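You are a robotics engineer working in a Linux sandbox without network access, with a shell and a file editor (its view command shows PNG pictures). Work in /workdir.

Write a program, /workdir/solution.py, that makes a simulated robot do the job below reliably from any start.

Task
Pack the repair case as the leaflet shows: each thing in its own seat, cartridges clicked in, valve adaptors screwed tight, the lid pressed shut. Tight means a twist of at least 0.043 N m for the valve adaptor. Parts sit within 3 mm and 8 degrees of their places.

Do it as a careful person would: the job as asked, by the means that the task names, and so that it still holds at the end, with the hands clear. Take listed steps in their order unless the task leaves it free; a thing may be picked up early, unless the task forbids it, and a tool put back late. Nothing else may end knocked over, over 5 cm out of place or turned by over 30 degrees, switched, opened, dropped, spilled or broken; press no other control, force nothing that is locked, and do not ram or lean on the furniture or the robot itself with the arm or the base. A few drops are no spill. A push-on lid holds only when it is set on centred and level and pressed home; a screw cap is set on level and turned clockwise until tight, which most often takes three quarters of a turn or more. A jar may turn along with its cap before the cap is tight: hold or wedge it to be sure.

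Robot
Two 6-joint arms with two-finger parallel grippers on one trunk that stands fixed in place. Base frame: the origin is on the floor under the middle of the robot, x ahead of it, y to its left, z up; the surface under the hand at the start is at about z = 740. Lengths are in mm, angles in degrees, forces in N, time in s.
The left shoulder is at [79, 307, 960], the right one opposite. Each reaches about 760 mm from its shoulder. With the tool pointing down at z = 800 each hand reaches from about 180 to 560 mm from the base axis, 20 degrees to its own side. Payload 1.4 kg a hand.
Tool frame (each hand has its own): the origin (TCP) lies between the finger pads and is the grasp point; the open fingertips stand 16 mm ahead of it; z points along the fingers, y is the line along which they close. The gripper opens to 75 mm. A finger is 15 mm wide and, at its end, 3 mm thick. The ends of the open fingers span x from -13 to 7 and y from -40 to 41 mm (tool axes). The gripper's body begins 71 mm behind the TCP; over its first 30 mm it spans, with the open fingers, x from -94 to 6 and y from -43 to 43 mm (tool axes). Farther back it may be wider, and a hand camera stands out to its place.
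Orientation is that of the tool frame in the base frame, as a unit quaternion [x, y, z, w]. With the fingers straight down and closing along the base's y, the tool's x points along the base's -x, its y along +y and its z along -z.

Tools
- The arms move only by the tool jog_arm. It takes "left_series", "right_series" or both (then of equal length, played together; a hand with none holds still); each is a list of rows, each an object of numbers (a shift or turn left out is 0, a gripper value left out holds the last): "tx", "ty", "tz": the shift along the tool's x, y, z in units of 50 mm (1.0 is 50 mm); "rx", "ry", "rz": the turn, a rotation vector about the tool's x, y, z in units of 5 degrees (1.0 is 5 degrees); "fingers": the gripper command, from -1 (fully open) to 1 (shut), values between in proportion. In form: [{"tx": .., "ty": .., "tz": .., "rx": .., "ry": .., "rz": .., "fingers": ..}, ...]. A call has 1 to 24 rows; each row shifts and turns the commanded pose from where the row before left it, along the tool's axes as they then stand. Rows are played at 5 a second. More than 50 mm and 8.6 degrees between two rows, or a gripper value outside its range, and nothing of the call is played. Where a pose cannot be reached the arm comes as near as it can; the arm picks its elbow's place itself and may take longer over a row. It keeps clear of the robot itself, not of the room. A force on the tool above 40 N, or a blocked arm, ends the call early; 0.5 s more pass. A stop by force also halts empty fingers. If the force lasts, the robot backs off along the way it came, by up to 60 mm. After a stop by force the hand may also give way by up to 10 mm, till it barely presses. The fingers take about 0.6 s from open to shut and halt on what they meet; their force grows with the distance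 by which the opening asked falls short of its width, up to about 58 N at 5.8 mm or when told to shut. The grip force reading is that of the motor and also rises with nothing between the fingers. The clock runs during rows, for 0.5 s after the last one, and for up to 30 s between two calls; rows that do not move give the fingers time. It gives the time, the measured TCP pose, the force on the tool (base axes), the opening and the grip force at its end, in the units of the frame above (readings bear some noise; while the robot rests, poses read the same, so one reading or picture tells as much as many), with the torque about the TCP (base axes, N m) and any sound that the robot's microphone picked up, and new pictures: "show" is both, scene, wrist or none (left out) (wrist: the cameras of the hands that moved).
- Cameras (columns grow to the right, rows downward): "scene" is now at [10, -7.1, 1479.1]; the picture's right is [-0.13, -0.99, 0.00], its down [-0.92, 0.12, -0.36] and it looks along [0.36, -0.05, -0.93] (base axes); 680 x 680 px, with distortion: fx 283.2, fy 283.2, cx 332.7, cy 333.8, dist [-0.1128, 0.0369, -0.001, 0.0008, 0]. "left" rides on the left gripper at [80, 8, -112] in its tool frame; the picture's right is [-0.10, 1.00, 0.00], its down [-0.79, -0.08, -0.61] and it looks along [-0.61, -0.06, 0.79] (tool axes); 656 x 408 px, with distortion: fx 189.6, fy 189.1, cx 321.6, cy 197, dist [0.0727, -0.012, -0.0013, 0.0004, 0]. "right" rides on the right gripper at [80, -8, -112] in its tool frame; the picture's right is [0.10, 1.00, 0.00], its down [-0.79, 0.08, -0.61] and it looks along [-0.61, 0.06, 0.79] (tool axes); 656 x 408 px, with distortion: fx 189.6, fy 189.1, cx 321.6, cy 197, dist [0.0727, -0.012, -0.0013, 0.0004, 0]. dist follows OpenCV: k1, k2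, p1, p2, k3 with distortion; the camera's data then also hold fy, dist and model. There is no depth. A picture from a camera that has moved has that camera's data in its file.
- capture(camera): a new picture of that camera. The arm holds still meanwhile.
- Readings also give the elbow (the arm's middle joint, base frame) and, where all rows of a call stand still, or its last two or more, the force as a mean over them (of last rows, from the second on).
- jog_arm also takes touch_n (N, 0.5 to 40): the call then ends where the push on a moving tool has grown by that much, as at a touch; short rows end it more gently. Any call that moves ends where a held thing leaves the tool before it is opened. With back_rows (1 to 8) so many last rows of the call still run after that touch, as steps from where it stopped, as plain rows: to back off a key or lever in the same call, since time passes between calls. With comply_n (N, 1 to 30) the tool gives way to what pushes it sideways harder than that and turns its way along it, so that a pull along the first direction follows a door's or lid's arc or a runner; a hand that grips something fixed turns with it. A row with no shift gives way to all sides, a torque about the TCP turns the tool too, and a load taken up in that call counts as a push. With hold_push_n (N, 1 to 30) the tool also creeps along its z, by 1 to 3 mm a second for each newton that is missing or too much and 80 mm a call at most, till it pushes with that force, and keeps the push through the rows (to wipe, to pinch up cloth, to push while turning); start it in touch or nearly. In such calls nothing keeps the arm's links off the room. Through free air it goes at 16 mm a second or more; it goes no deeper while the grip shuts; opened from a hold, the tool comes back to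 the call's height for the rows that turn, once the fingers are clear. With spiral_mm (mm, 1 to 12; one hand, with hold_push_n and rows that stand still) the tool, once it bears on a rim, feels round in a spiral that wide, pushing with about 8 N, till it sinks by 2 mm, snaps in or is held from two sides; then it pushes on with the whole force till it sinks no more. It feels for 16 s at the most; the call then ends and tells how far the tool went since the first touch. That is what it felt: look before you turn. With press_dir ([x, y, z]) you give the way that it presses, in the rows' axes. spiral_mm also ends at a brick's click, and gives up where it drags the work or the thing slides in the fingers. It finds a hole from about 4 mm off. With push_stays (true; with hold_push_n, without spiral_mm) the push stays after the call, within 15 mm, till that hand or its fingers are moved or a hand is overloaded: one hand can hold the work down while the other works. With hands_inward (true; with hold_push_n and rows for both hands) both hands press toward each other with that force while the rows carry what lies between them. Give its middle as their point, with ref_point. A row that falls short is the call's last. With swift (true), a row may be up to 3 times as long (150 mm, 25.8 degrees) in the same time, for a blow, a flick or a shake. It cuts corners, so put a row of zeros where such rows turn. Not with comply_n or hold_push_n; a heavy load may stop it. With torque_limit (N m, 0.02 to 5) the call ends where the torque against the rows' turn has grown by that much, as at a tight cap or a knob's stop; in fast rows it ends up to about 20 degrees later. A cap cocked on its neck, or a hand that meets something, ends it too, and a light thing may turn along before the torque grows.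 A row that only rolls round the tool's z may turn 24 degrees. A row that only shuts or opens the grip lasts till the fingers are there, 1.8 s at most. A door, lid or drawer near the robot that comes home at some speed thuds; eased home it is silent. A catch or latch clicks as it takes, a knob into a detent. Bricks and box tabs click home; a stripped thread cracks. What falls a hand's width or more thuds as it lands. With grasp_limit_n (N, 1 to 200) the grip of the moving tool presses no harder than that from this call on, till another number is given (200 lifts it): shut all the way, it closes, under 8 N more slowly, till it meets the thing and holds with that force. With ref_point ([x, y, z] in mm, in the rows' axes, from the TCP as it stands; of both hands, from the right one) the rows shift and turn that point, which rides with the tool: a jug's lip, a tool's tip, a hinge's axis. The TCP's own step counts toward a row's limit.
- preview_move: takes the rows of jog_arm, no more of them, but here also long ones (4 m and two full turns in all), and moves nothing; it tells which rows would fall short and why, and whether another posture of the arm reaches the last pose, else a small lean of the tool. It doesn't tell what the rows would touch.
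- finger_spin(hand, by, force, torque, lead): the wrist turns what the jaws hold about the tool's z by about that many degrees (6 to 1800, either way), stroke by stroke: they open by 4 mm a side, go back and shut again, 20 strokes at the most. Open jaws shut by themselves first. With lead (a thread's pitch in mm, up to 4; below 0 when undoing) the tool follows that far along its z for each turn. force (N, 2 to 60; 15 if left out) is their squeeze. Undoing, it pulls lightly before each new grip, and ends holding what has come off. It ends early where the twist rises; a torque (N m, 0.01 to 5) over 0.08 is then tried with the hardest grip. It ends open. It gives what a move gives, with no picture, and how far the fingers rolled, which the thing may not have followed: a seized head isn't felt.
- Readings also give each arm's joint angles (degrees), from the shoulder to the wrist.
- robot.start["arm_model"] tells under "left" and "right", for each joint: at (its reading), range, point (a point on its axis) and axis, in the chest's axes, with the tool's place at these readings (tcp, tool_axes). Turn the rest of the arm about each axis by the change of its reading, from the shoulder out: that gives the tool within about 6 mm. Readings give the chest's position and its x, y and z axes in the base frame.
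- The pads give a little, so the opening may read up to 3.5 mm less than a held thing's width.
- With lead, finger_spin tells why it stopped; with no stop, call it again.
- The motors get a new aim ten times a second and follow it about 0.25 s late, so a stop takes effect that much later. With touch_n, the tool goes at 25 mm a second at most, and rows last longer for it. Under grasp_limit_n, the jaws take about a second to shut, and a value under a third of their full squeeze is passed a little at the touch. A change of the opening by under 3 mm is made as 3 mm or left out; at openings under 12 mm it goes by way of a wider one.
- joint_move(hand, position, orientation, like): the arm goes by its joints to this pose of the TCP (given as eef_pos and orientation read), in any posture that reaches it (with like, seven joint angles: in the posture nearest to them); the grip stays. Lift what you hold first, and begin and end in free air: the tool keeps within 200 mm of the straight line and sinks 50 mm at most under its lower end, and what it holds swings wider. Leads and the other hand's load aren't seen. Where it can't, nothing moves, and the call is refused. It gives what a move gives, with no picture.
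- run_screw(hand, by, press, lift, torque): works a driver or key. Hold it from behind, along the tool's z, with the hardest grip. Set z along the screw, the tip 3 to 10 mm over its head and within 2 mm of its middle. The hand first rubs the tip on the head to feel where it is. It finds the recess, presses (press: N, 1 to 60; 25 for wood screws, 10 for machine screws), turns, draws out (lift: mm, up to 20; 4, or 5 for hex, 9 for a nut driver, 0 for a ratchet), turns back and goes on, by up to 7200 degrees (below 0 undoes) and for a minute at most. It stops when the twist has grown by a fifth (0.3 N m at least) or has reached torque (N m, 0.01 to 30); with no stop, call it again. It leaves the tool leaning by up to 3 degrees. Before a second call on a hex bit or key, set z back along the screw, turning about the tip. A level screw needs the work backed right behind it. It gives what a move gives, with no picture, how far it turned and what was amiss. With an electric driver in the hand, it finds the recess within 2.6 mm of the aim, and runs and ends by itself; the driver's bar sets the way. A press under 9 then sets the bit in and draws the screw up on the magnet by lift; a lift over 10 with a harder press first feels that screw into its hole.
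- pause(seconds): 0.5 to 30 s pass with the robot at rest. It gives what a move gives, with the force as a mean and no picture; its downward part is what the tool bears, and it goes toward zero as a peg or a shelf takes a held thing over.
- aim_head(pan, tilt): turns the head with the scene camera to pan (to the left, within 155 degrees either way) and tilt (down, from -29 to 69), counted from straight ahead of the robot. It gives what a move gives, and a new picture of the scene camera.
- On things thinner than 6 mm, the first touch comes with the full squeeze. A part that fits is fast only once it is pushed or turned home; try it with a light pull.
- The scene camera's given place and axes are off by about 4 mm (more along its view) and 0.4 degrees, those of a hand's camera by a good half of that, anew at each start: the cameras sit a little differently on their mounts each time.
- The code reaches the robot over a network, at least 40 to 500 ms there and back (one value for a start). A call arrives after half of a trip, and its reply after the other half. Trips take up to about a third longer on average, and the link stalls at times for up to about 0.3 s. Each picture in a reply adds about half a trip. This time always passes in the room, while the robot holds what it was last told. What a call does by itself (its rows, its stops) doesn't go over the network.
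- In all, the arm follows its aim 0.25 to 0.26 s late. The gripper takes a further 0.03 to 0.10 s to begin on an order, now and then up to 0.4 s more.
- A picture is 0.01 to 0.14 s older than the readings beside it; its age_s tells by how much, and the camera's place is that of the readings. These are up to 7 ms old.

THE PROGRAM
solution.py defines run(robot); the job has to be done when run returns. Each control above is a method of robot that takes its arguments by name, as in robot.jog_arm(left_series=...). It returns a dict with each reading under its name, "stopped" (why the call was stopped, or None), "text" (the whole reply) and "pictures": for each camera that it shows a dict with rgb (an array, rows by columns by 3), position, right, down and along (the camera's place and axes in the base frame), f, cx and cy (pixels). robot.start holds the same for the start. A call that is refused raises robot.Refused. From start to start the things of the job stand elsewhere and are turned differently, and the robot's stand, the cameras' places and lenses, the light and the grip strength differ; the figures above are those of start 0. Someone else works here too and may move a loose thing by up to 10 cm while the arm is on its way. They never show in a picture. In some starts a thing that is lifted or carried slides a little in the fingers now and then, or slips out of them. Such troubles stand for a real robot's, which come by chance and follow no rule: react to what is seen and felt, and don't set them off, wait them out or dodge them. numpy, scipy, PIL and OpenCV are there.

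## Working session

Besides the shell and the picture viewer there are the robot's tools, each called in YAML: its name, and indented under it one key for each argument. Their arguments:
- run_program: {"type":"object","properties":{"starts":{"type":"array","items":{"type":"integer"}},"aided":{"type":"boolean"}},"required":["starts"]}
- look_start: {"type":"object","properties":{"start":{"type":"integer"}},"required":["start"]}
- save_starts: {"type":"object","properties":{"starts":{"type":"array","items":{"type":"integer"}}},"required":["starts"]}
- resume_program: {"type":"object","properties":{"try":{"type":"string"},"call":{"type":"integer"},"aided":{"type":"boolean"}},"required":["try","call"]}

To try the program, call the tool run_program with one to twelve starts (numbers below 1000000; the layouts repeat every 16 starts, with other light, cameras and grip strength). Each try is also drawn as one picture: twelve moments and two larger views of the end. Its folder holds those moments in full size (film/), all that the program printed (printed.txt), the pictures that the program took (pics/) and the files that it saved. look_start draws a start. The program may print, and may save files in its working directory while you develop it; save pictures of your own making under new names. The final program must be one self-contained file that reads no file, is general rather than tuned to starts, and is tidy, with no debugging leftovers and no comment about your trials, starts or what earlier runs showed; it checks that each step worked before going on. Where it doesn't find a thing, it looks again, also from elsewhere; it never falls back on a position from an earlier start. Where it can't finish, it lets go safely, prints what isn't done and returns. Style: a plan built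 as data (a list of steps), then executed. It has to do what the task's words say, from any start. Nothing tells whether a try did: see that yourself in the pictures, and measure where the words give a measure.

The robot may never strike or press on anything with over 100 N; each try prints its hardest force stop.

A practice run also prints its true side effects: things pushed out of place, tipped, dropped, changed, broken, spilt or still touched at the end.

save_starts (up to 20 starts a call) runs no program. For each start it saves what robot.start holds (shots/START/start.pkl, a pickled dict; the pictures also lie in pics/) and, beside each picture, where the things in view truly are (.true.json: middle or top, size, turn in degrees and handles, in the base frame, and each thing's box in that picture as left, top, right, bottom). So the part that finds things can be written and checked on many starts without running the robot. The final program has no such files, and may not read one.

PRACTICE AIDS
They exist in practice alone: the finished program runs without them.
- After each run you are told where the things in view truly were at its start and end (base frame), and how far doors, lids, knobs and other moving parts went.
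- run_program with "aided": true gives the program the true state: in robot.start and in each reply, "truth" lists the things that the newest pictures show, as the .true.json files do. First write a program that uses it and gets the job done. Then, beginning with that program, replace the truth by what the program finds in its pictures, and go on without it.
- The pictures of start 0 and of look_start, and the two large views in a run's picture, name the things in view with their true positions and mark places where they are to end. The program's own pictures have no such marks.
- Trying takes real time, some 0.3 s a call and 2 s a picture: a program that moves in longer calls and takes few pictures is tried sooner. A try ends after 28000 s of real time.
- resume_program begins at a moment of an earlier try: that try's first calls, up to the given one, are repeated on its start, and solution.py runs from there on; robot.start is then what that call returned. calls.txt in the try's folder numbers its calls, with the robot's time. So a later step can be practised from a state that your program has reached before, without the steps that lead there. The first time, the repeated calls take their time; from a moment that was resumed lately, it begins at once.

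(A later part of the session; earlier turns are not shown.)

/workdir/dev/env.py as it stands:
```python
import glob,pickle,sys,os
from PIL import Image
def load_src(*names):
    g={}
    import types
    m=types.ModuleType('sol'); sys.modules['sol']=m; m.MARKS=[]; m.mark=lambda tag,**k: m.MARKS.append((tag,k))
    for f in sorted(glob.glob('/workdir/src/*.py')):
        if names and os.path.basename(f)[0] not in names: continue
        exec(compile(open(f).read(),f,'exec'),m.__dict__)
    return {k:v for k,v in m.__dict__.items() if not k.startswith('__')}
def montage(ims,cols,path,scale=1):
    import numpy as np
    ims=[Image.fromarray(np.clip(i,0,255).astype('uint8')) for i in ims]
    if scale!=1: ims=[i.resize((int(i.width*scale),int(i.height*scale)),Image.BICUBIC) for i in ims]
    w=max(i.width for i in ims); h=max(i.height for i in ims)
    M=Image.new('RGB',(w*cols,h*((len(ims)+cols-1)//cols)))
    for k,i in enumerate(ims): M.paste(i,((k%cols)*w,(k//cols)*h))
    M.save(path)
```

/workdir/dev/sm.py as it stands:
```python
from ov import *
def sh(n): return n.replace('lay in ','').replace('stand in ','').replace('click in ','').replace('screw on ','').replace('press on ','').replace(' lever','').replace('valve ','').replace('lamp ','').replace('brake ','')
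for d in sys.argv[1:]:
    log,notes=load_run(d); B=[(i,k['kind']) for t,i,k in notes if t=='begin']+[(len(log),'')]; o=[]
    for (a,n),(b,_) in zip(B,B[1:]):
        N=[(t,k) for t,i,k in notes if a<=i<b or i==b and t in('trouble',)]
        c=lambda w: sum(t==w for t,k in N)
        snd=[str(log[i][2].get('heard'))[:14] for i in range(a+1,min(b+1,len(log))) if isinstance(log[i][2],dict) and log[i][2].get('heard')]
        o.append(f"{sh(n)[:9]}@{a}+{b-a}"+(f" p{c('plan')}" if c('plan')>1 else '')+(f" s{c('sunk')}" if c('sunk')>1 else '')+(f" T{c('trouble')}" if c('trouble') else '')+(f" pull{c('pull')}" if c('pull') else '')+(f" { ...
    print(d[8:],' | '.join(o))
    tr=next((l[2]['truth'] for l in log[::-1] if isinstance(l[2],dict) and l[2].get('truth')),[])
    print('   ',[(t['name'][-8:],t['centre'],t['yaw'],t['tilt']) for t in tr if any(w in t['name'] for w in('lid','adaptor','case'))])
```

```bash
cd /workdir; cat src/h_arm.py src/i_room.py
```

```text
# ---------------------------------------------------------------- the arms

FINGER = loft([(z, back, front, 0.3, thick) for z, back, front, thick in (
    (15, -5.3, 2, 1.1), (12.5, -7.2, 6.8, 2), (3.9, -15.2, 5.5, 4.8), (-9, -24, 5, 7.2),
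    (-26, -35, 6, 12.8), (-46, -50, 6, 21.6), (-59, -59, 7, 24))], (50, 50, 50), 8).moved(shift(z=1))
PALM = joined([box((-94, 12), (-64, 64), (-104, -57), BLACK, 12), box((-80, -6), (-36, 36), (-190, -104), BLACK, 12)])
FULL_OPENING = 75.0
PINCH = np.array([-1.0, 0.0, 7.5])
LINE_OF_SIGHT = np.array([-0.56, 0, 0.83])
SHOULDER, ROLL = 1, 5
SHOULDER_ALONE = np.eye(6)[SHOULDER]
TRAIL = {1: np.array([0.5, 1.4, 0.7, 0.85, 0.85, 0.83]), -1: np.array([0.5, 2.1, 1.08, 0.98, 0.8, 0.83])}
TRAIL_GROWTH = {1: 0.9, -1: 2.4}
ROW_GRAIN = np.array([0.1, 0.1, 0.1, 0.01, 0.01, 0.01])
FIRM_PUSH = 7.0
STEADY_ELBOW = 50.0
KICK_GAIN = np.array([1.5, 1.5, 1.5, 2.7, 2.8, 2.6])
USUAL_PLAY = np.array([0.25, 0.0, 0.0, 0.2, 0.2, 0.1])
STIFFNESS = np.array([80.0, 80.0, 80.0, 10.0, 10.0, 10.0])


def fingers_mesh(opening):
    one = FINGER.moved(shift(y=opening / 2))
    return joined([one, one.moved(np.diag([1.0, -1, 1, 1]))])


class Arm:
    """One arm. `joints` are its true angles as far as they are known; `motors` are the readings it was told to reach."""

    def __init__(self, robot, side):
        self.robot, self.side = robot, side
        self.offsets, self.slack, self.play = np.zeros(6), np.zeros(6), USUAL_PLAY
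        self.chest, self.frame, self.local_frames = np.eye(4), np.eye(4), []
        self.load, self.parked = None, False
        self.readings = read_joints(side, robot.start)
        self.lose_step()
        self.mount = inverse(tool_pose(side, self.readings)) @ Picture(robot.start["pictures"][side]).camera
        self.note(robot.start)

    @property
    def joints(self):
        return self.readings + self.slack + self.offsets

    @property
    def tool(self):
        return self.tool_at(self.joints)

    @property
    def tip_height(self):
        return lowest(self.tool, finger_spots(self.opening))

    def tool_at(self, joints):
        return self.frame @ tool_pose(self.side, joints)

    def solve(self, tools, least_elbow=0.0):
        return joints_for(self.side, inverse(self.frame) @ tools, least_elbow)

    def crowding(self, tools, spots):
        """How far tool poses have to move ahead for the robot, going by its own readings, to hold some spots clear of its deck."""
        x, y, z = np.moveaxis(carry(tool_pose(self.side, self.solve(tools) - self.offsets), spots), -1, 0)
        return np.where((790 < z) & (z < 861) & (np.abs(y) < 450), 170 - x, 0).max(-1, initial=0)

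    def upward(self, tool, heights):
        """The tool at growing heights over a pose, on a way that bends round the deck."""
        tools = shift(z=heights) @ tool
        return shift(np.maximum.accumulate(self.crowding(tools, finger_spots(self.opening)))) @ tools

    def correct(self, change):
        """Take in that the hand, hereabouts, truly is elsewhere by a change of pose."""
        self.frame = change @ self.frame
        self.local_frames.insert(0, (self.tool[:2, 3], self.frame))

    def deepen(self, depth):
        """Take in that the camera truly sits lower over the fingertips, along its line of sight to them."""
        self.mount = pose(depth * LINE_OF_SIGHT / LINE_OF_SIGHT[2]) @ self.mount

    def recall_frame(self, place):
        """Use the correction that was last made near a place, if there is one."""
        self.frame = next((frame for spot, frame in self.local_frames if norm(spot - place[:2]) < 110), self.chest)

    def note(self, reply):
        readings = read_joints(self.side, reply)
        self.slack = np.clip(self.slack + self.readings - readings, -self.play / 2, self.play / 2)
        self.readings, self.opening, self.reply = readings, reply[self.side + "_width"], reply
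        if self.load and any(sound in str(reply.get("heard")) for sound in ("snap", "click")):
            self.load.thing.seat = self.load.catch
        return reply

    def call(self, control, **arguments):
        try:
            return self.note(getattr(self.robot, control)(**arguments))
        except self.robot.Refused as refusal:
            raise Trouble(f"the robot refused {control}: {refusal}") from refusal

    def lose_step(self):
        self.motors, self.aim, self.in_step = self.readings, tool_pose(self.side, self.readings), False

    def regain_step(self):
        """Give the motors a known aim again. The hand has to be in free air."""
        if not self.in_step:
            angles = np.clip(self.readings, JOINT_RANGE[0] + 1, JOINT_RANGE[1] - 1)
            aim = tool_pose(self.side, angles)
            self.call("joint_move", hand=self.side, position=aim[:3, 3].tolist(), like=np.insert(angles, 2, 0).tolist(),
                      orientation=Rotation.from_matrix(aim[:3, :3]).as_quat().tolist())
            self.motors, self.aim, self.in_step = angles, aim, True

    def jog(self, rows, **options):
        reply = self.call("jog_arm", **{self.side + "_series": rows}, **options)
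        if reply["stopped"] or any(words in reply["text"] for words in ("out of reach", "would meet")):
            self.lose_step()
            return False
        return True

    def send(self, aims, moving=True, **options):
        """Take the aim of the moving joints through true angles, one set a row. Tells whether all were played.

        The aim also bears the weight of what is held. The robot rounds each row, so the rows are rounded here.
        """
        aims = np.where(moving, np.clip(np.asarray(aims) - self.offsets, *JOINT_RANGE), self.motors)
        self.motors, rows = aims[-1], []
        if self.load:
            aims = aims + [self.bend(angles + self.offsets, self.load.foot, [0, 0, self.load.thing.kind.weight]) for angles in aims]
        for target in tool_pose(self.side, aims):
            whole = to_six(inverse(self.aim) @ target)
            for left in range(math.ceil(max(norm(whole[:3]) / 48, norm(whole[3:]) / 8.3, 0.1)), 0, -1):
                step = np.rint(to_six(inverse(self.aim) @ target) / left / ROW_GRAIN) * ROW_GRAIN
                rows.append(dict(zip(("tx", "ty", "tz", "rx", "ry", "rz"), (step / [50, 50, 50, 5, 5, 5]).tolist())))
                self.aim = self.aim @ from_six(step)
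        return all(self.jog(rows[first:first + 24], **options) for first in range(0, len(rows), 24))

    def relax(self):
        """Stop pushing down on whatever is touched."""
        rest = self.joints - self.slack
        self.send([rest - 0.55 * self.friction(rest, -np.ones(6)) * SHOULDER_ALONE] * 2 + [rest])

    def friction(self, joints, ways):
        """How far the aim has to run ahead of joints that move the given ways. The shoulder's friction grows with the reach."""
        reach = norm((tool_pose(self.side, joints) @ [-44, 0, -120, 1])[..., :2] - arm_base(self.side)[:2]) / 440 - 1
        return np.where(ways > 0, *(TRAIL[way] + np.multiply.outer(reach, TRAIL_GROWTH[way] * SHOULDER_ALONE) for way in (1, -1)))

    def bend(self, joints, point, force):
        """How far the aim has to lie beyond the joints for a point of the tool to push with a force, in the base frame's axes."""
        return leverage(self.side, joints, point)[:3].T @ force * np.degrees(1) ** 2 / 1000 / STIFFNESS

    def follow(self, path, firmly=False, bearing=None, **options):
        """Move the joints along a path with the aim ahead by their friction, then let the aim rest on its end.

        On the way it may bear on something, with a point and a force. Firmly, the shoulder ends with a push on what is in the way.
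        """
        path = np.asarray(path)
        steps = np.diff(np.vstack([self.joints, path]), axis=0)
        ways = np.sign(steps) * (np.abs(steps) > 0.004)
        ends = path + ways * self.play / 2
        aims = ends + ways * self.friction(path, ways) + (np.array([self.bend(joints, *bearing) for joints in path]) if bearing else 0)
        push = SHOULDER_ALONE * self.bend(path[-1], PINCH, [0, 0, -FIRM_PUSH])
        last = aims[-1] + np.outer([0.5, 1, 1, 1] if firmly else [0, 0], push)
        return self.send([*aims, *last, ends[-1]], ways.any(0) | bool(bearing) | (firmly * SHOULDER_ALONE > 0), **options)

    def glide(self, goal, pace=4.0, **options):
        """Move the tool straight to a pose, by about `pace` mm a row."""
        start = self.tool
        whole = to_six(inverse(start) @ goal)
        count = max(5, math.ceil(max(norm(whole[:3]), 4 * norm(whole[3:])) / pace))
        shares = np.linspace(0, 1, count + 1)[1:]
        return self.follow(self.solve(np.array([between(start, goal, share * (1.6 - 0.6 * share)) for share in shares])), **options)

    def lift(self, height, pace=4.0):
        """Raise the tool, drawing it in where the arm would else be stretched so far that it trembles."""
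        joints = self.solve(self.upward(self.tool, [height])[0], min(self.joints[2] + height / 4, STEADY_ELBOW))
        return self.glide(self.tool_at(joints), pace)

    def nudge(self, change, extra):
        """Turn some joints by a little, each with a short kick that frees it from its friction. Tells which have stuck."""
        ways, before = np.sign(change), self.readings
        wanted = np.abs(change + self.slack + ways * self.play / 2)
        kick = self.friction(before, ways) + 0.2 + extra + np.minimum(KICK_GAIN * wanted, wanted + 1.6)
        self.send(before + self.offsets + ways * [kick, wanted], ways != 0)
        return ways * (self.readings - before) < 0.3 * wanted * np.abs(ways)

    def change_to(self, point, goal, yaw=None):
        """The turns of the shoulder and the wrist that bring a point of the tool to a place, and the tool to a heading."""
        change, count = np.zeros(6), 3 if yaw is None else 4
        used, wanted = [SHOULDER, 3, 4, ROLL][:count], [0, 1, 2, 5][:count]
        for _ in range(3):
            tool = self.tool_at(self.joints + change)
            miss = np.append(goal - carry(tool, point), wrapped((yaw or 0) - yaw_of(tool, 1)))[:count]
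            slope = leverage(self.side, self.joints + change, point)[np.ix_(wanted, used)]
            change[used] += np.linalg.solve(slope.T @ slope + 0.02 * np.eye(count), slope.T @ miss)
        return change

    def trim(self, point, goal, yaw=None, aside=0.4, high=np.inf, tries=6):
        """Set the wrist so that the shoulder alone would take a point of the tool to a place; the shoulder
        follows if the point is farther than `high` from it. Returns how far aside it was aimed at first."""
        levers, misses, extra = norm(leverage(self.side, self.joints, point)[:3].T), [], np.zeros(6)
        margins = np.array([np.inf, high / levers[SHOULDER], np.inf, aside / levers[3], aside / levers[4], 0.25 * aside + 0.1])
        for _ in range(tries):
            change = self.change_to(point, goal, yaw)
            misses.append(norm((change * np.maximum(levers, 1))[3:]))
            change = np.clip(change, -3, 3) * (np.abs(change) > margins)
            if not (change.any() and self.in_step):
                break
            extra = np.where(self.nudge(change, extra), extra + 0.25, extra / 2)
        return misses[0]

    def sink(self, point, gap, depth=0.0, firmly=False):
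        """Lower a point of the tool by `gap` with the shoulder alone, then straight on by `depth`."""
        slope = leverage(self.side, self.joints, point)
        first, second = SHOULDER_ALONE * -gap / slope[2, SHOULDER], np.zeros(6)
        second[[SHOULDER, 3, 4]] = np.linalg.solve(slope[:3, [SHOULDER, 3, 4]], [0, 0, -depth])
        second *= np.abs(second) > 0.15
        shares = np.linspace(0, 1, 5)[1:, None]
        return self.follow(self.joints + np.vstack([first * shares] + [first + second * shares] * bool(depth)), firmly)

    def wrist_turns(self, joints, point, way):
        """The turns of the wrist alone that move a point of the tool sideways, and how far it rises with them."""
        slope = leverage(self.side, joints, point)[:, 3:]
        turns = np.linalg.solve(slope[[0, 1, 5]], [*way[:2], 0])
        return np.array([0, 0, 0, *turns]), slope[2] @ turns

    def shove(self, point, way):
        """Move a point of the tool sideways with the wrist alone, which gives way to what it meets."""
        return self.follow(self.joints + np.outer(np.linspace(0.2, 1, 5), self.wrist_turns(self.joints, point, way)[0]))

    def raised(self, tool, gap):
        """The pose from which the shoulder alone lowers the tool by `gap`, to the given pose."""
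        joints = self.solve(tool)
        return self.tool_at(joints + SHOULDER_ALONE * gap / leverage(self.side, joints)[2, SHOULDER])

    def touch_down(self, point, gap):
        """Lower a point of the tool till the hand rests on something, about `gap` below. Tells whether it does."""
        for stroke in (max(gap, 1), 1, 1):
            before = carry(self.tool, point)[2]
            self.sink(point, stroke, firmly=True)
            if before - carry(self.tool, point)[2] < stroke + 4:
                self.relax()
                return self.in_step
        return False

    def press(self, point, force, rows=4):
        """Push down with a point of the tool and let off again."""
        bend = self.bend(self.joints, point, [0, 0, -force])
        self.send(self.joints - self.slack + np.outer(np.minimum(np.arange(1, rows + 3) / rows, 1), bend))
        if self.in_step:
            start = self.joints - self.slack
            self.send([start + bend / 2, start, start])

    def open_to(self, opening):
        if abs(opening - self.opening) > 2:
            self.jog([{"fingers": float(np.clip(1 - 2 * opening / FULL_OPENING, -1, 1))}])

    def shut(self, force):
        self.jog([{"fingers": 1.0}] + [{"tx": 0.0}] * 3, grasp_limit_n=force)

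    def look(self, with_fingers=False):
        """A picture from the hand's camera, with the hand itself blanked out."""
        self.jog([{"tx": 0.0}], show="wrist")
        picture = Picture(self.reply["pictures"][self.side])
        picture.camera = self.tool @ self.mount
        parts = [PALM] if with_fingers else [PALM, fingers_mesh(self.opening)]
        return picture.without([part.moved(self.tool) for part in parts], 1)
# ---------------------------------------------------------------- room to move

MAP_CORNER, MAP_SHAPE = np.array([-100, -1000]), (2000, 1200)
DECK = box((-100, 162), (-440, 440), (790, 855), BLACK, 40)
CAMERA_BOX = box((-15, 15), (-22, 22), (-23, 1), BLACK, 10).moved(shift(80, 0, -112) @ turn_y(-37.6))


def spots_on(mesh, spacing):
    """Points that cover a mesh about evenly."""
    points = np.concatenate([mesh.corners(), mesh.quads.mean(1), ((mesh.quads + np.roll(mesh.quads, 1, 1)) / 2).reshape(-1, 3)])
    return points[np.unique(np.rint(points / spacing), axis=0, return_index=True)[1]]


BODY_SPOTS = spots_on(joined([box((-94, 8), (-48, 48), (-101, -69), BLACK, 12), box((-86, -2), (-60, 60), (-190, -101), BLACK, 12),
                              box((8, 70), (-12, 12), (-112, -102), BLACK, 12), CAMERA_BOX]), 20)
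FINGER_SPOTS = np.vstack([spots_on(FINGER.only(FINGER.quads[..., 2].min(1) > 0), 2.5), spots_on(FINGER, 10)])


def finger_spots(opening):
    one = carry(shift(y=np.asarray(opening) / 2), FINGER_SPOTS)
    return np.concatenate([one, one * [1, -1, 1]], -2)


def lowest(frame, points):
    """How high the lowest of some points is over the bench."""
    return carry(frame, points)[..., 2].min(-1) - BENCH_Z


def on_map(image, points):
    """A map's values under points of the base frame."""
    columns, rows = np.moveaxis(np.clip(points[..., :2] - MAP_CORNER + 0.5, 0, np.array(MAP_SHAPE[::-1]) - 1).astype(int), -1, 0)
    return image[rows, columns]


class Terrain:
    """How high things stand over the bench, widened by a small and by a large margin."""

    def __init__(self, fixtures, meshes):
        heights = fixtures.copy()
        for mesh in meshes:
            stamp(heights, mesh, MAP_CORNER, base=BENCH_Z)
        self.tight, self.loose = (cv2.dilate(heights, np.ones((size, size), np.uint8)) for size in (3, 25))

    def room(self, points, tight=False):
        """The least height of each set of points over what is under them."""
        return (points[..., 2] - BENCH_Z - on_map(self.tight if tight else self.loose, points)).min(-1)


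def paced(side, corners, pace):
    """Joint angles through the given ones, spaced for about `pace` mm a row."""
    tools = tool_pose(side, corners)
    lengths = np.maximum(norm(np.diff(tools[:, :3, 3], axis=0)), 4 * np.abs(np.diff(corners, axis=0)).max(1)) + 1e-6
    marks = np.concatenate([[0], np.cumsum(lengths)])
    shares = np.linspace(0, 1, 4 + math.ceil(marks[-1] / pace))[1:]
    eased = shares - np.sin(2 * np.pi * shares) / (2 * np.pi) * min(0.7, 0.2 + 4 / len(shares))
    return np.column_stack([np.interp(eased * marks[-1], marks, angles) for angles in corners.T])


def route(arm, goal, spots, terrain, margin=22.0):
    """Joint angles up, across and down to a tool pose, as low as is safe, or None."""
    start, elbow = arm.tool, min(arm.joints[2], arm.solve(goal)[2], STEADY_ELBOW)
    for level in np.arange(min(start[2, 3], goal[2, 3]), 1120, 12):
        rise, fall = (arm.upward(end, np.linspace(0, max(level - end[2, 3], 0), 8)) for end in (start, goal))
        across = arm.tool_at(np.linspace(*arm.solve(np.array([rise[-1], fall[-1]]), elbow), 48))
        across[:, 2, 3] = np.linspace(rise[-1, 2, 3], fall[-1, 2, 3], 48)
        joints = np.clip(arm.solve(np.concatenate([rise, across, fall[::-1]]), elbow), JOINT_RANGE[0] + 2, JOINT_RANGE[1] - 2)
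        if terrain.room(carry(arm.tool_at(joints[7:-7]), spots)).min() > margin:
            return joints
    return None


def parking(side):
    return shift(170, -520 * SIGNS[side], 1010) @ turn_z(-50 * SIGNS[side]) @ DOWN
```

```bash
cd /workdir; cat src/k_grasp.py src/k_reach.py
```

```text
# ---------------------------------------------------------------- choosing grasps

TILT_STEP = 7.5
RELAY_COST = 6.0
HOVER = 42.0
SIGHT_SPOTS = PINCH - np.outer(np.arange(22, 120, 5), LINE_OF_SIGHT)


def grasps_of(kind):
    """Tool poses in a thing's frame, in rows of growing tilt, and what each costs."""
    steps = 18 if kind.topples else 7
    along, side = np.array(kind.holds).T[..., None]
    tilt = TILT_STEP * np.arange(-steps, steps + 1)
    grasps = shift(along) @ turn_z(side) @ turn_y(-tilt) @ DOWN @ pose(-PINCH)
    tips = carry(grasps, FINGER_SPOTS)[..., 2].min(-1)
    height = np.where(np.abs(tilt) < 55, kind.tips - tips, kind.tips + 5)
    return shift(z=height) @ grasps, np.abs(along) / 12 + 4 * (side == 90) + 0 * tilt


def grounded(tools, opening, ledge):
    """Tool poses raised or lowered till the fingertips touch the bench, or a ledge over it."""
    return shift(z=ledge - lowest(tools, finger_spots(opening))) @ tools


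def skimming(tools, opening, terrain):
    """Tool poses raised or lowered till the fingers, open and closing, just clear the case's floor and what stands on it."""
    room = [terrain.room(carry(tools, finger_spots(opening - less)), True) for less in (0, 6, 12)]
    return shift(z=1 - np.min([*room, lowest(tools, finger_spots(opening)) - FLOOR], axis=0)) @ tools


def leaning(kind, corner, lengthwise, crosswise):
    """A thing's pose, in its own frame, when it is tipped up about a corner of its underside."""
    pivot = pose(corner * kind.size / 2)
    return pivot @ turn_y(corner[0] * lengthwise) @ turn_x(-corner[1] * crosswise) @ inverse(pivot)


def trembling(elbow):
    """The cost of a stretched arm."""
    return (np.maximum(STEADY_ELBOW + 6 - elbow, 0) / 9) ** 2


def rated(arm, tools, opening, terrain, leeway=0.0):
    """How awkward tool poses are for an arm, for rough and for fine work: infinite where it does not get there or meets something.

    A stretched arm trembles, and a camera that looks from the side does not tell how far off a thing is; nor may its view be blocked.
    """
    cost = np.full((2, *tools.shape[:-2]), np.inf)
    fit = (tools[..., 2, 2] < -0.6) & (np.abs(tools[..., 2, 1]) < 0.2)
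    near = fit & (tools[..., 0, 3] < 270)
    fit[near] = arm.crowding(tools[near], np.vstack([BODY_SPOTS, finger_spots(np.max(opening) + 8)[::4]])) <= 2 * leeway
    slack = np.minimum(*(joint_room(arm.solve(shift(z=z) @ tools[fit])) for z in (0, HOVER))) + leeway
    fit[fit], slack = slack > 3.5, slack[slack > 3.5]
    body, elbow = terrain.room(carry(tools[fit], BODY_SPOTS)) + leeway, arm.solve(tools[fit])[:, 2]
    opening = np.broadcast_to(opening, fit.shape)[fit]
    snug, wide, backed = (terrain.room(carry(tools[fit], finger_spots(opening + more) - [back, 0, 0]), tight=True) + 0.5
                          for more, back in ((0, 0), (8, 0), (0, 3.5)))
    rough = lean_of(tools[fit] @ DOWN) / 12 + 16 / slack + 25 / np.maximum(body, 2) + 1.5 * (wide < 0) - np.minimum(snug, 0)
    rough += 5 * (terrain.room(carry(tools[fit], SIGHT_SPOTS), tight=True) < 0)
    rough = np.where((body > 2) & (snug > -1.5 - 3 * leeway), rough + trembling(elbow), np.inf)
    slant = np.degrees(np.arccos(np.minimum(-tools[fit][:, 2, :3] @ LINE_OF_SIGHT, 1)))
    cost[:, fit] = rough, rough + 5 * (backed < 0) + 2 * trembling(elbow - 6) + (np.maximum(slant - 45, 0) / 6) ** 2
    return cost


def seat_costs(arm, kind, place, grasps, terrain, leeway=0.0):
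    """How awkward it is to hold a thing in its seat, for each of its spins."""
    tools = place @ turn_z(np.reshape(kind.spins, (-1,) + (1,) * (grasps.ndim - 2))) @ grasps
    lean = lean_of(tools @ DOWN)
    cost = rated(arm, tools, kind.width_for(grasps) + 5, terrain, leeway)[1] + (lean / 14) ** 2
    return np.where((kind is ADAPTOR) & (lean > 1 + 2 * leeway), np.inf, cost)


def seating_costs(arms, kind, place, terrain):
    """How awkward each grasp is for each arm at a seat."""
    return np.array([seat_costs(arm, kind, place, grasps_of(kind)[0], terrain).min(0) for arm in arms])


@dataclass
class Move:
    """Where an arm takes a thing and, unless it goes straight to its seat, where the tool sets it down and how it then rests."""
    cost: float
    arm: Arm
    take: np.ndarray
    leave: np.ndarray = None
    rest: np.ndarray = None


def plan_move(arms, thing, place, seating, terrain, rests, shunned=(), aside=False):
    """The next move on the cheapest way of a thing to its seat, by way of free places if need be or if it is to go aside."""
    kind = thing.kind
    grasps, grasp_cost = grasps_of(kind)
    spins, widths = turn_z(np.reshape(kind.spins, (-1, 1, 1))), kind.width_for(grasps)

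    def table(arm, rest):
        tools = grounded(rest @ spins @ grasps, kind.width, kind.ledge)
        cost = grasp_cost
        if thing.astray and rest is thing.pose:
            tools = skimming(tools, widths + 12, terrain)
            hold = lowest(thing.pose, kind.centre[None]) - lowest(tools, FINGER_SPOTS)
            cost = cost + (np.maximum(6 - hold, 0) / 2) ** 2
        cost = cost + rated(arm, tools, widths + 12, terrain)
        for other, tool in shunned:
            apart = to_six(inverse(tool) @ tools.reshape(-1, 4, 4)).reshape(*cost.shape[1:], 6)
            cost += 7 * (other is arm) * (norm(apart[..., :3]) < 30) * (norm(apart[..., 3:]) < 25)
        return cost.min(1), cost.argmin(1)

    def tables(rest):
        return map(np.array, zip(*(table(arm, rest) for arm in arms)))

    onward = np.stack([np.full_like(seating, np.inf), seating], 1)
    taking, take_spins = tables(thing.pose)
    if rests and (aside or (taking + onward).min() > seating.min() + RELAY_COST + 3):
        costs, rest_spins = map(np.array, zip(*map(tables, rests)))
        leans = np.arange(-2, 3) if kind is ADAPTOR else np.arange(-1, 2) if kind.topples else np.arange(1)
        tilts = np.clip(np.arange(costs.shape[-1])[:, None] + leans, 0, costs.shape[-1] - 1)
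        detour = np.array([norm(rest[:2, 3] - thing.pose[:2, 3]) + norm(rest[:2, 3] - place[:2, 3]) for rest in rests]) / 400
        leaving = costs[:, :, 0][..., tilts] + 0.8 * np.abs(leans) + RELAY_COST + detour[:, None, None, None, None]
        for _ in range(3):
            by_way = leaving + (costs + onward).min((1, 2, 3, 4))[:, None, None, None, None]
            onward[:, 0] = by_way.min((0, 4))
    total = taking + onward + np.reshape([0, np.inf if aside else 0], (2, 1, 1))
    if np.isinf(total.min()):
        return None
    which, direct, hold, tilt = best = np.unravel_index(total.argmin(), total.shape)
    move = Move(total[best], arms[which], thing.pose @ spins[take_spins[best], 0, 0] @ grasps[hold, tilt])
    if not direct:
        rest, lean = np.unravel_index(by_way[:, which, hold, tilt].argmin(), (len(rests), len(leans)))
        tilt, move.rest = tilts[tilt, lean], rests[rest]
        move.leave = move.rest @ spins[rest_spins[rest, which, 0, hold, tilt], 0, 0] @ grasps[hold, tilt]
    return move


# ---------------------------------------------------------------- bringing things within reach

CASE_SPOTS = spots_on(CASE_SHELL.only(CASE_SHELL.normals[:, 2] > 0.5), 16) - [0, 0, 8]
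RIM_SPOTS = CASE_SPOTS[(np.abs(CASE_SPOTS[:, :2]) > np.subtract(CASE_HALF, 8)).any(1)]


def reaches(points):
    """How far points are from each arm's base."""
    return np.array([norm(points[..., :2] - arm_base(side)[:2]) for side in SIGNS])


def place_for_case(bench):
    """Where the case serves the arms best, counting what it takes to drag it there."""
    here = np.append(bench.case[:2, 3], yaw_of(bench.case))
    steps = np.vstack([np.zeros(3), np.mgrid[260:600:15, -360:361:15, -24:25:12].reshape(3, -1).T - here * [1, 1, 0]])
    x, y, yaw = np.moveaxis(here + np.linspace(0.2, 1, 5)[:, None, None] * steps, -1, 0)
    ways = shift(x, y, BENCH_Z) @ turn_z(yaw)
    sound = cv2.erode(np.uint8(bench.firm & (bench.fixtures == 0)), disc(6))
    cost = np.where(on_map(sound, carry(ways[-1], RIM_SPOTS)).all(1), 5 + norm(steps * [1, 1, 2.5]) / 50, np.inf)
    cost[(on_map(bench.fixtures, carry(ways, RIM_SPOTS[::3])) > 0).any((0, 2))] = np.inf
    for thing in bench.loose():
        inside = np.abs(carry(inverse(ways), spots_on(thing.bulk, 60))[..., :2]) < np.add(CASE_HALF, 20)
        cost += inside.all(3).any((0, 2)) * (40 if thing.kind is LID else 4.5)
    cost[0] = 0
    for kind in KINDS.values():
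        for thing, seat in zip(bench.loose(kind), kind.seats[::-1]):
            places = carry(ways[-1], seat[None, :3, 3])[:, 0]
            easy, leeway = {ADAPTOR: (450, 14), LID: (480, 35)}.get(kind, (450, 35))
            seating = (np.maximum(reaches(places) - easy, 0) / leeway) ** 2 + (np.maximum(245 - places[:, 0], 0) / 12) ** 2
            cost += (seating + np.minimum((np.maximum(reaches(thing.centre) - 470, 0) / 60) ** 2, RELAY_COST)[:, None]).min(0)
    return ways[-1, cost.argmin()]


def wall_grasps():
    """Tool poses in the case's frame that pinch its wall."""
    x, y = np.subtract(CASE_HALF, WALL_THICK / 2)
    places = [shift(along, side * y) for side in (-1, 1) for along in range(-120, 121, 20)]
    places += [shift(side * x, along) @ turn_z(90) for side in (-1, 1) for along in range(-60, 61, 20)]
    tools = np.array([place @ turn_z(side) @ turn_y(tilt) @ DOWN @ pose(-PINCH)
                      for place in places for side in (0, 180) for tilt in range(-40, 41, 10)])
    return shift(z=FLOOR + 1.5 - carry(tools, FINGER_SPOTS)[..., 2].min(-1)) @ tools


def plan_drag(arms, bench, goal):
    """An arm, a grasp of the case's wall, and how far toward a goal they get the case."""
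    grasps, terrain, bare = wall_grasps(), bench.terrain(), Terrain(bench.fixtures, [])
    for end in (between(bench.case, goal, share) for share in (1, 0.6, 0.3)):
        costs = np.array([rated(arm, bench.case @ grasps, 13, terrain)[0]
                          + sum(rated(arm, between(bench.case, end, share) @ grasps, 4, bare)[0] for share in (0.5, 1)) / 2
                          for arm in arms])
        if np.isfinite(costs).any():
            which, grasp = np.unravel_index(costs.argmin(), costs.shape)
            return arms[which], grasps[grasp], end
    raise Trouble("no hand can take hold of the case")


@dataclass
class Pull:
    """The fingers' opening, a fingertip, the tool's pose with it on a thing, and the way that it then draws the thing."""
    cost: float
    arm: Arm
    opening: float
    tip: np.ndarray
    tool: np.ndarray
    way: np.ndarray

    def sweep(self, thing):
        """Points that the hand and the thing pass through."""
        points = np.vstack([carry(self.tool, BODY_SPOTS), carry(self.tool, finger_spots(self.opening)[::3]), spots_on(thing.bulk, 12)])
        return (points + np.linspace(0, 1, 8)[:, None, None] * self.way).reshape(-1, 3)


def fingertip_holds(thing, outward):
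    """An opening, and tool poses that rest the lower fingertip on a thing, each with that tip and the way it draws best."""
    size, opening = thing.kind.size, FULL_OPENING
    places = carry(thing.pose, np.unique(np.mgrid[-1:2, -1:2, :1].reshape(3, -1).T * 0.26 * size * (size > 90), axis=0) + thing.kind.middle)
    places[:, 2] = BENCH_Z + on_map(Terrain(np.zeros(MAP_SHAPE, np.uint8), [thing.bulk]).tight, places)
    number, heading, tilt, roll = np.array(list(itertools.product(range(len(places)), range(-180, 180, 12), range(8, 77, 4), (-90, 90)))).T
    turns = turn_z(outward + heading) @ turn_y(-tilt) @ DOWN @ turn_z(roll)
    tips = np.column_stack([0 * roll, -np.sign(turns[:, 2, 1]) * (opening / 2 + 2.8), np.interp(tilt, [8, 50], [15, 11])])
    return opening, pose(places[number]) @ turns @ pose(-tips), tips, (places[number] - thing.centre)[:, :2] / 12


def handle_hooks(lid):
    """The same for both fingertips hooked over the lid's handle."""
    side, skew, tilt = np.array(list(itertools.product((-90, 90), range(-30, 31, 10), range(0, 53, 4)))).T
    behind, tips = lid.pose @ turn_z(side), np.tile([-1.0, 0, 15], (len(side), 1))
    tools = behind @ shift(17 + tilt / 2.5, 0, LID_TOP + 2) @ turn_z(skew) @ turn_y(-tilt) @ DOWN @ pose(-tips)
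    return 40.0, tools, tips, -60 * behind[:, :2, 0]


def plan_pull(arm, bench, thing, clearing_cost):
    """The best way for an arm to draw a thing toward its easy reach with its fingertips, or None. What rolls is drawn lengthwise."""
    def awkward(way):
        end = thing.centre + way
        return max(norm((end - base)[:2]) - 450, 0) / 12 + max(260 - end[0], 0) / 6 + max(30 - on_map(room, spots + way).min(), 0) / 3

    def strains(tools):
        return strain(arm, tools, terrain) + np.where(terrain.room(carry(tools, finger_spots(opening)[::5]), True) > 0, 0, np.inf)

    base, spots, terrain = arm_base(arm.side), spots_on(thing.bulk, 12), bench.terrain(*bench.loose())
    room = cv2.distanceTransform(np.uint8((terrain.tight == 0) & bench.firm), cv2.DIST_L2, 3)
    opening, tools, tips, leads = handle_hooks(thing) if thing.kind is LID else fingertip_holds(thing, angle_of(*(thing.centre - base)[1::-1]))
    cost, pulls, rolls = strains(tools), [], thing.lying or thing.kind is CARTRIDGE
    for angle, length in itertools.product(range(0, 360, 15), (50, 90, 130)):
        way = turn_z(yaw_of(thing.pose, 2 * thing.lying) + angle)[:3, 0] * length
        if awkward(way) < awkward(np.zeros(3)) - 2 and on_map(room, spots + np.multiply.outer([0.6, 1], way)[:, None]).all():
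            total = cost + norm(leads) - leads @ way[:2] / length + awkward(way) + rolls * length * abs(math.sin(math.radians(angle)))
            total[np.isfinite(total)] += strains(pose(way) @ tools[np.isfinite(total)]) / 2
            pull = Pull(total.min(), arm, opening, tips[total.argmin()], tools[total.argmin()], way)
            pull.cost += sum(clearing_cost for other in bench.in_the_way(pull.sweep(thing)) if other is not thing)
            pulls.append(pull)
    return min((pull for pull in pulls if np.isfinite(pull.cost)), key=lambda pull: pull.cost, default=None)


def strain(arm, tools, terrain):
    """How awkward tool poses are, at any lean."""
    joints = arm.solve(tools)
    slack, cost = joint_room(joints), np.full(tools.shape[:-2], np.inf)
    fit = slack > 3
    body = terrain.room(carry(tools[fit], BODY_SPOTS))
    cost[fit] = np.where(body > 4, lean_of(tools[fit] @ DOWN) / 15 + 16 / slack[fit] + 25 / np.maximum(body, 4), np.inf)
    return cost + trembling(joints[..., 2])


def stroke_steps(arm, tools, terrain):
    """For vertical tool poses all round, at growing headings, how many clockwise steps the arm can take from each."""
    fit = np.isfinite(rated(arm, tools, ADAPTOR.width + 9, terrain, 2.5)[0]) & (arm.solve(tools)[:, 2] > 32)
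    fit &= joint_room(arm.solve(tools)) > 5
    return np.cumprod([np.roll(fit, step) for step in range(len(tools))], axis=0).sum(0) - 1
```

```bash
cd /workdir; cat src/l_bench.py src/g_parts.py
```

```text
# ---------------------------------------------------------------- what is on the bench

FIXTURE_SLOPE = 1.8


class Bench:
    """The case, the things and the fixtures, as they were last seen."""

    def __init__(self):
        self.case, self.things, self.formerly, self.disproved = None, [], [], []
        self.fixtures = np.zeros(MAP_SHAPE, np.uint8)
        self.firm, self.beyond, self.painters = np.zeros(MAP_SHAPE, bool), False, {}
        stamp(self.fixtures, DECK, MAP_CORNER, base=BENCH_Z)
        for side in SIGNS:
            cv2.circle(self.fixtures, (arm_base(side)[:2] - MAP_CORNER).astype(int).tolist(), 60, 255, -1)

    def survey(self, picture):
        """Learn from the head's picture where the case is, where the bench ends, and what tall things stand on it."""
        self.case = find_case(picture, paint_case)
        if self.case is None:
            raise Trouble("the case does not show")
        search = Search(picture, [CASE_SHELL.moved(self.case)])
        outline = cv2.convexHull(np.argwhere(search.top)[:, ::-1].astype(np.int32))
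        within = cv2.fillConvexPoly(np.zeros(search.top.shape, np.uint8), outline, 1)
        intruding = (cv2.erode(within, disc(8)) > 0) & ~search.top & (np.cumsum(search.top, axis=1) > 12)
        heights = FIXTURE_SLOPE * COARSE * cv2.distanceTransform(np.uint8(~search.top), cv2.DIST_L2, 3)
        heights = np.minimum(heights, 255).astype(np.uint8) * grown(intruding.astype(np.uint8), 6)
        self.fixtures = np.maximum(self.fixtures, cv2.resize(heights, MAP_SHAPE[::-1]))
        self.firm = cv2.resize(search.top.astype(np.uint8), MAP_SHAPE[::-1]) > 0
        self.beyond = grown(np.uint8(search.top), 16) == 0

    def loose(self, kind=None):
        return [thing for thing in self.things if thing.seat is None and kind in (None, thing.kind)]

    def packed(self):
        return [thing for thing in self.things if thing.seat is not None]

    def painter(self):
        """A function that paints the case with the things that are packed in it."""
        packed = tuple(self.packed())
        if packed not in self.painters:
            self.painters = {packed: case_painter(joined([CASE_MESH, *(thing.kind.mesh.moved(thing.seat) for thing in packed)]))}
        return self.painters[packed]

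    def missing(self):
        return [kind for kind in KINDS.values() for _ in kind.seats[sum(thing.kind is kind for thing in self.things):]]

    def search(self, picture, known=()):
        packed = [thing.mesh for thing in self.packed()]
        return Search(picture, [CASE_SHELL.moved(self.case @ np.diag([1.05, 1.08, 1, 1])), *packed], self.beyond).pass_over(known)

    def update(self, picture):
        """Find the loose things anew in the head's picture, and return the doubtful finds. Things at the rim of what
        it shows stay as they were known."""
        def in_plain_view(thing):
            return sample(plain, [(thing.centre[:2] - MAP_CORNER) / COARSE]).any()

        search = self.search(picture)
        plain = cv2.erode(search.top.astype(np.uint8), disc(4))
        self.formerly, self.things = self.loose(), self.packed()
        finds = search.things(self.missing())
        self.adopt(finds, SURE)
        self.adopt([Find(thing, thing.kind.mesh, likeness=1) for thing in self.formerly if not in_plain_view(thing)])
        return [find for find in finds if find.thing not in self.things and find.thing.kind in self.missing()]

    def trust(self, find):
        """A find's likeness, raised where such a thing was known and lowered where a close look has not shown it."""
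        def count(things):
            return sum(thing.kind is find.thing.kind and norm(thing.centre - find.thing.centre) < 18 for thing in things)

        return find.likeness + 0.05 * count(self.formerly) - 0.06 * count(self.disproved)

    def adopt(self, finds, least_trust=0.0):
        """Take up the most trusted finds of things that are missing."""
        for find in sorted(finds, key=self.trust, reverse=True):
            if find.thing.kind in self.missing() and self.trust(find) > least_trust:
                self.things += [find.thing] * all(norm(other.centre - find.thing.centre) > 24 for other in self.things)

    def disprove(self, thing):
        self.things.remove(thing)
        self.disproved.append(thing)

    def follow_case(self, picture):
        """Find the case anew in the head's picture, unless it shows where it was."""
        found = match(picture, self.painter(), picture.view_of(self.case), [8, 8, 0.1, 0.05, 0.05, 3], (4, 2.5, 1.6, 1.0, 0.7))
        case = picture.camera @ found.view if found.score > 0.5 else find_case(picture, self.painter())
        mark("follow", score=found.score, change=None if case is None else to_six(inverse(self.case) @ case))
        if case is not None:
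            self.move_case(case)

    def move_case(self, case):
        for thing in self.packed():
            thing.pose = case @ inverse(self.case) @ thing.pose
        self.case = case

    def backdrop(self, picture, *but):
        """What a picture would show of the case and of the things packed in it."""
        image = np.zeros_like(picture.rgb) + BENCH_COLOUR
        packed = sorted((thing for thing in self.packed() if thing not in but), key=lambda thing: -norm(thing.centre - picture.camera[:3, 3]))
        case = paint_case(picture, picture.view_of(self.case), 2)
        if case is not None:
            image[case.window][case.cover > 0.5] = cv2.GaussianBlur(case.colour, (0, 0), 0.4)[case.cover > 0.5]
        for drawing in filter(None, (draw(picture, thing.mesh.moved(inverse(picture.camera))) for thing in packed)):
            image[drawing.window] = drawing.colour + (1 - drawing.cover[..., None]) * image[drawing.window]
        return image

    def meshes(self, *but):
        return [thing.mesh for thing in self.things if thing not in but]

    def terrain(self, *but):
        case = [] if self.case is None else [CASE_MESH.moved(self.case)]
        return Terrain(self.fixtures, case + [thing.bulk for thing in self.things if thing not in but])

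    def in_the_way(self, points):
        """The loose things that come near some points."""
        def meets(thing):
            return (np.abs(carry(inverse(thing.pose), points) - thing.kind.middle) < thing.kind.size / 2 + 12).all(-1).any()

        return list(filter(meets, self.loose()))

    def free_rests(self, thing, terrain, toward, kept_free=(), count=10):
        """Poses in which a thing has room on the bench, at places that are well within reach and spread out."""
        kind, spots = thing.kind, np.mgrid[250:540:20, -560:561:20].reshape(2, -1).T
        blocked = np.uint8((terrain.tight > 0) | ~self.firm)
        for point in kept_free:
            cv2.circle(blocked, (point[:2] - MAP_CORNER).astype(int).tolist(), 8, 1, -1)
        ways = [turn_z(yaw) @ rest for rest in kind.rests() for yaw in Thing(kind, rest).headings(30)]
        rests, reach = shift(*spots.T, BENCH_Z)[:, None] @ ways, reaches(spots)
        room = on_map(cv2.distanceTransform(1 - blocked, cv2.DIST_L2, 3), carry(rests, spots_on(kind.bulk, 24))).min(2) - 20
        cost = (norm(spots - thing.pose[:2, 3]) + norm(spots - toward[:2])) / 4 + np.abs(reach - 380).min(0) / 3
        cost = np.where((room > 0).any(1), cost - 2 * np.minimum(room, 30).mean(1), np.inf)
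        chosen = []
        for number in range(count):
            best = (cost + number % 2 * 3 * np.maximum(reach.max(0) - 470, 0)).argmin()
            chosen += list(rests[best, (room[best] > 0) & np.isfinite(cost[best])])
            cost[norm(spots - spots[best]) < 70] = np.inf
        return chosen


# ---------------------------------------------------------------- the things to pack

ALONG_X = turn_y(90)
ROUND = tuple(range(0, 360, 15))
LID_TOP, LEVER_TOP = 35.0, 7.0
LID_SHELL = box((-140.5, 140.5), (-83.5, 83.5), (0, LID_TOP), CASE_GREY, 20)


def lever_mesh(colour):
    def bar(*sections):
        return loft([(x, -7, 0, -half, half) for x, half in sections], colour).moved(ALONG_X)

    def ridge(start, end, half, top):
        return loft([(7, start, end, -half, half), (top - 1, start, end, -half, half),
                     (top, start + 0.8, end - 0.8, 0.8 - half, half - 0.8)], colour)

    hole = lathe([(4.7, 7, None), (3.3, 7, colour), (3.3, 0, np.multiply(colour, 0.45))], 12).moved(shift(-41.9))
    return joined([bar((-51.8, 5.8), (-49.2, 7.8), (-45.2, 7.8)), bar((-38.6, 7.8), (45.5, 7.8), (51.8, 4.7)), hole,
                   *(box((-45.2, -38.6), ys, (0, 7), colour) for ys in ((3.3, 7.8), (-7.8, -3.3))),
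                   ridge(-29, 29.7, 4.5, 11.7), ridge(45.2, 52, 4.8, 11.7)])


def turned(*outline):
    """A turned body that starts on its axis or at its bore."""
    return lathe([(*outline[0], None), *outline[1:]], sides=max(16, int(1.4 * max(row[0] for row in outline))))


def part_meshes():
    soot, slate, steel, white = (28, 29, 29), (50, 49, 49), (140, 140, 138), (200, 195, 190)
    brass, dull_brass, amber, rust = (190, 152, 70), (125, 100, 38), (150, 118, 32), (148, 74, 56)
    green, card = (48, 112, 58), (90, 65, 44)
    blocks = [box((x - 5.8, x + 5.8), (-4.6, 4.6), (5.5, 15), rust) for x in (-13.9, 0, 13.9)]
    return {
        "rim tape": turned((12, 0), (20.7, 0, soot), (20.7, 16, soot), (13, 16, slate), (12, 16, (165, 125, 92)), (12, 0, card)),
        "patch tin": turned((0, 0), (18.5, 0, steel), (18.5, 11, (120, 120, 120)), (19.2, 11, green), (19.2, 17, green), (0, 17, green)),
        "spoke key": turned((4.4, 0), (14.7, 0, steel), (14.7, 12, (105, 108, 106)), (4.4, 12, (150, 150, 150)), (4.4, 0, soot)),
        "brake pad": joined([box((-20.8, 20.8), (-5.3, 5.3), (0, 5.5), steel), *blocks]),
        "glue pot": turned((0, 0), (9.7, 0, amber), (9.7, 20, amber), (6.8, 21.6, amber), (6.8, 31, white), (0, 31, white)),
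        "chalk": turned((0, 0), (5.7, 0, white), (5.7, 30, white), (0, 30, white)),
        "inflator head": turned((0, 0), (8.5, 0, soot), (8.5, 14, (75, 20, 16)), (10, 14, soot), (10, 21.6, soot), (5, 21.6, slate),
                                (5, 30, (95, 74, 22)), (0, 30, brass)),
        "lamp cell": turned((0, 0), (5.7, 0, soot), (5.7, 19.5, soot), (5.7, 28.5, dull_brass), (1.9, 28.5, brass), (1.9, 30, white),
                            (0, 30, white)),
        "cartridge": turned((0, -44), (5.5, -42.5, steel), (9.3, -38.5, steel), (10.7, -33, steel), (10.7, -23, steel),
                            (10.7, 9.7, (165, 82, 28)), (10.7, 16, steel), (9, 23, steel), (4, 30, steel), (4, 44, steel),
                            (0, 44, steel)).moved(shift(z=11) @ ALONG_X),
        "valve adaptor": turned((0, 6), (3, 6, soot), (3, 0, (60, 45, 15)), (7.1, 0, dull_brass), (7.1, 11, (160, 128, 50)),
                                (3.4, 11, (160, 128, 50)), (3.4, 20, (160, 128, 50)), (0, 20, brass)),
        "lid": joined([box((-45.4, 45.4), (-7, 7), (15.7, 22.4), BLACK),
                       *(box(xs, (-6.6, 6.6), (0, 15.7), BLACK) for xs in ((-45.4, -34.7), (34.7, 45.4)))]).moved(shift(z=LID_TOP)),
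        "green lever": lever_mesh((45, 112, 62)), "yellow lever": lever_mesh((180, 140, 40)), "blue lever": lever_mesh((55, 85, 155)),
    }


@dataclass(eq=False)
class Kind:
    """A sort of thing. Its frame has the origin in the middle of its underside and x along its length.

    The fingertips end `tips` over its underside, and it sinks by `rim` into its seat. `spins` are the turns
    that leave it the same, and `holds` the places along it, each with a turn, where the fingers may take it. A long
    thing enters its seat with a `lean`, lengthwise and crosswise, and with its low corner a `margin` away from the walls.
    """
    name: str
    width: float
    tips: float
    rim: float
    seats: list
    spins: tuple = ROUND
    holds: tuple = ((0, 0),)
    grip: float = 40.0
    topples: bool = False
    ribbed: bool = False
    ledge: float = 0.0
    weight: float = 0.0
    lean: tuple = (0, 0)
    margin: float = 0.0
    clear: tuple = ()

    def __post_init__(self):
        self.mesh = MESHES[self.name]
        self.bulk = joined([self.mesh, *self.clear])
        self.outline = np.unique(self.bulk.corners().round(1), axis=0)
        self.underside = self.outline[self.outline[:, 2] < self.outline[:, 2].min() + 0.5]
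        self.centre = (self.mesh.corners().min(0) + self.mesh.corners().max(0)) / 2
        self.middle = (self.outline.min(0) + self.outline.max(0)) / 2
        self.size, self.span = np.ptp(self.outline, axis=0), np.ptp(self.mesh.corners(), axis=0).max()

    def width_for(self, grasp):
        """How wide it is between the fingers of tool poses in its own frame."""
        return np.where((np.abs(grasp[..., 0, 1]) > 0.7) & (self.spins != ROUND), self.size[0], self.width)

    def rests(self):
        """The ways it can rest on the bench."""
        return [np.eye(4)] + [shift(-self.centre[2], 0, self.size[0] / 2 + 0.2) @ ALONG_X] * self.topples


def seats_at(places, z=FLOOR, yaw=0):
    return [shift(x, y, z) @ turn_z(yaw) for x, y in places]


def both_ways(*places):
    return tuple(itertools.product(places, (0, 180)))


MESHES = part_meshes()
KINDS = {kind.name: kind for kind in (
    *(Kind(f"{colour} lever", 16, 9.5, 4.1, seats_at([seat]), (0,), both_ways(0, -10, 10, -20, 20),
           ribbed=True, lean=(2.5, 14), margin=2)
      for colour, seat in zip(("green", "yellow", "blue"), LEVER_SEATS)),
    Kind("cartridge", 22, 4.5, 14, seats_at([(42.1, y) for y in CLIP_YS], 7.6), (0,), ((-2.5, 0), (2.5, 180)), 60),
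    Kind("spoke key", 30, 4, 13.8, seats_at([KEY_SEAT])),
    Kind("patch tin", 39, 7, 4.5, seats_at([TIN_SEAT])),
    Kind("rim tape", 42, 5, 9.6, seats_at([TAPE_SEAT]), grip=10),
    Kind("brake pad", 11, 6.5, 4.5, seats_at(PAD_SEATS, yaw=90), (0, 180), ((0, 0), (-13, 0), (13, 0), (0, 90)),
         lean=(5, 15), margin=2),
    Kind("valve adaptor", 15, 3.5, 3.4, seats_at(STUDS, 14.1), topples=True),
    Kind("lamp cell", 12, 12, 9, seats_at(CELL_SEATS), topples=True),
    Kind("inflator head", 21, 10.5, 7.1, seats_at([HEAD_SEAT]), topples=True),
    Kind("chalk", 12, 12, 9, seats_at([CHALK_SEAT]), grip=30, topples=True),
    Kind("glue pot", 20, 10, 7, seats_at([GLUE_SEAT]), grip=30, topples=True),
    Kind("lid", 14, LID_TOP + 0.5, WALL_TOP - FLOOR, seats_at([(0, 0)]), (0, 180), grip=60,
         ledge=LID_TOP, weight=2.2, lean=(2.2, 7), margin=4.5, clear=(LID_SHELL,)),
)}
ADAPTOR, CARTRIDGE, LID = KINDS["valve adaptor"], KINDS["cartridge"], KINDS["lid"]
NECK = CARTRIDGE.mesh.only(CARTRIDGE.mesh.quads[..., 0].min(1) > 33)


@dataclass(eq=False)
class Thing:
    """One of the things. Once it is packed, `seat` is its pose in the case; `turns` counts how far it has been screwed on.
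    It is `astray` when it lies loose in the case."""
    kind: Kind
    pose: np.ndarray
    seat: np.ndarray = None
    turns: float = 0.0
    astray: bool = False

    @property
    def mesh(self):
        return self.kind.mesh.moved(self.pose)

    @property
    def bulk(self):
        return self.kind.bulk.moved(self.pose)

    @property
    def centre(self):
        return carry(self.pose, self.kind.centre)

    @property
    def lying(self):
        return lean_of(self.pose) > 45

    @property
    def round(self):
        """Whether a turn on the bench leaves it the same."""
        return self.kind.spins == ROUND and not self.lying

    def headings(self, step):
        return [0] if self.round else range(0, 180 if len(self.kind.spins) == 2 else 360, step)

    def turned(self, angle):
        return Thing(self.kind, pose(self.centre) @ turn_z(angle) @ pose(-self.centre) @ self.pose)
```

```bash
cd /workdir/dev; python3 sm.py 028 2>&1 | fold -w 200 | tail -120; cat show.py | head -60
```

```text
Traceback (most recent call last):
  File "/workdir/dev/sm.py", line 4, in <module>
    log,notes=load_run(d); B=[(i,k['kind']) for t,i,k in notes if t=='begin']+[(len(log),'')]; o=[]
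              ~~~~~~~~^^^
  File "/workdir/dev/ov.py", line 7, in load_run
    if d not in _C: _C.clear(); _C[d]=(pickle.load(open(d+'/log.pkl','rb')),pickle.load(open(d+'/notes.pkl','rb')))
                                                   ~~~~^^^^^^^^^^^^^^^^^^^
FileNotFoundError: [Errno 2] No such file or directory: '028/log.pkl'
from env import *
import numpy as np
np.set_printoptions(linewidth=220,suppress=True,precision=1)
globals().update(load_src('a'))
def f(b): return "None" if b is None else ' '.join(f'{x:.1f}'.replace('0.','.') if abs(x)<1 else f'{x:.1f}' if abs(x)<20 else f'{x:.0f}' for x in np.ravel(b))
def lines(d):
    for t,i,k in pickle.load(open(d+'/notes.pkl','rb')):
        if t in('find','lidview','seek','play','state') and '-f' not in sys.argv: continue
        if '-q' in sys.argv and (t in('over','thing','touch','load','shut') or t=='held' and k['likeness'][7]>max(.1,k['likeness'].max()-.12) or t=='case' and k['score']>.6): continue
        if t in('load','thing'): e=k['found']@inverse(k['guess']); c=k['guess'][:3,3]; s=f"{t}{i} {k['score']:.2f} [{f(np.r_[carry(e,c)-c,to_six(e)[3:]])}]"
        elif t=='done': s=f'done{i}'
        elif t=='held': L=k['likeness']; s=f"held{i} {L[7]:.2f}"+(f"/{L.max():.2f}@{L.argmax()-7}" if L.argmax()!=7 else '')
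        elif t=='case':
            if k['score']>.7 and '-v' not in sys.argv: continue
            s=f"case{i} {k['score']:.2f} [{f(k['change'])}]"
        else: s=f"{t}{i} "+' '.join((f'{a}={b}' if isinstance(b,str) or isinstance(b,list) and a!='gaps' else a*bool(b) if isinstance(b,(bool,np.bool_)) else f'{a}={f(b)}') for a,b in k.items() if not(isinstance(b,np.ndarray) and b.ndim>1) and a not in('sways','side'if t!='plan' else '','kind' if t in('height','packed') else ''))
        yield t,' '.join(s.split())
if __name__=='__main__':
    W=[w for w in sys.argv[2:] if w[0]!='-']; on=not W
    for t,s in lines(sys.argv[1]):
        if t=='begin': on=not W or any(w in s for w in W)
        if on: print(('\n' if t=='begin' else '')+s,end=' | ')
    print()
```

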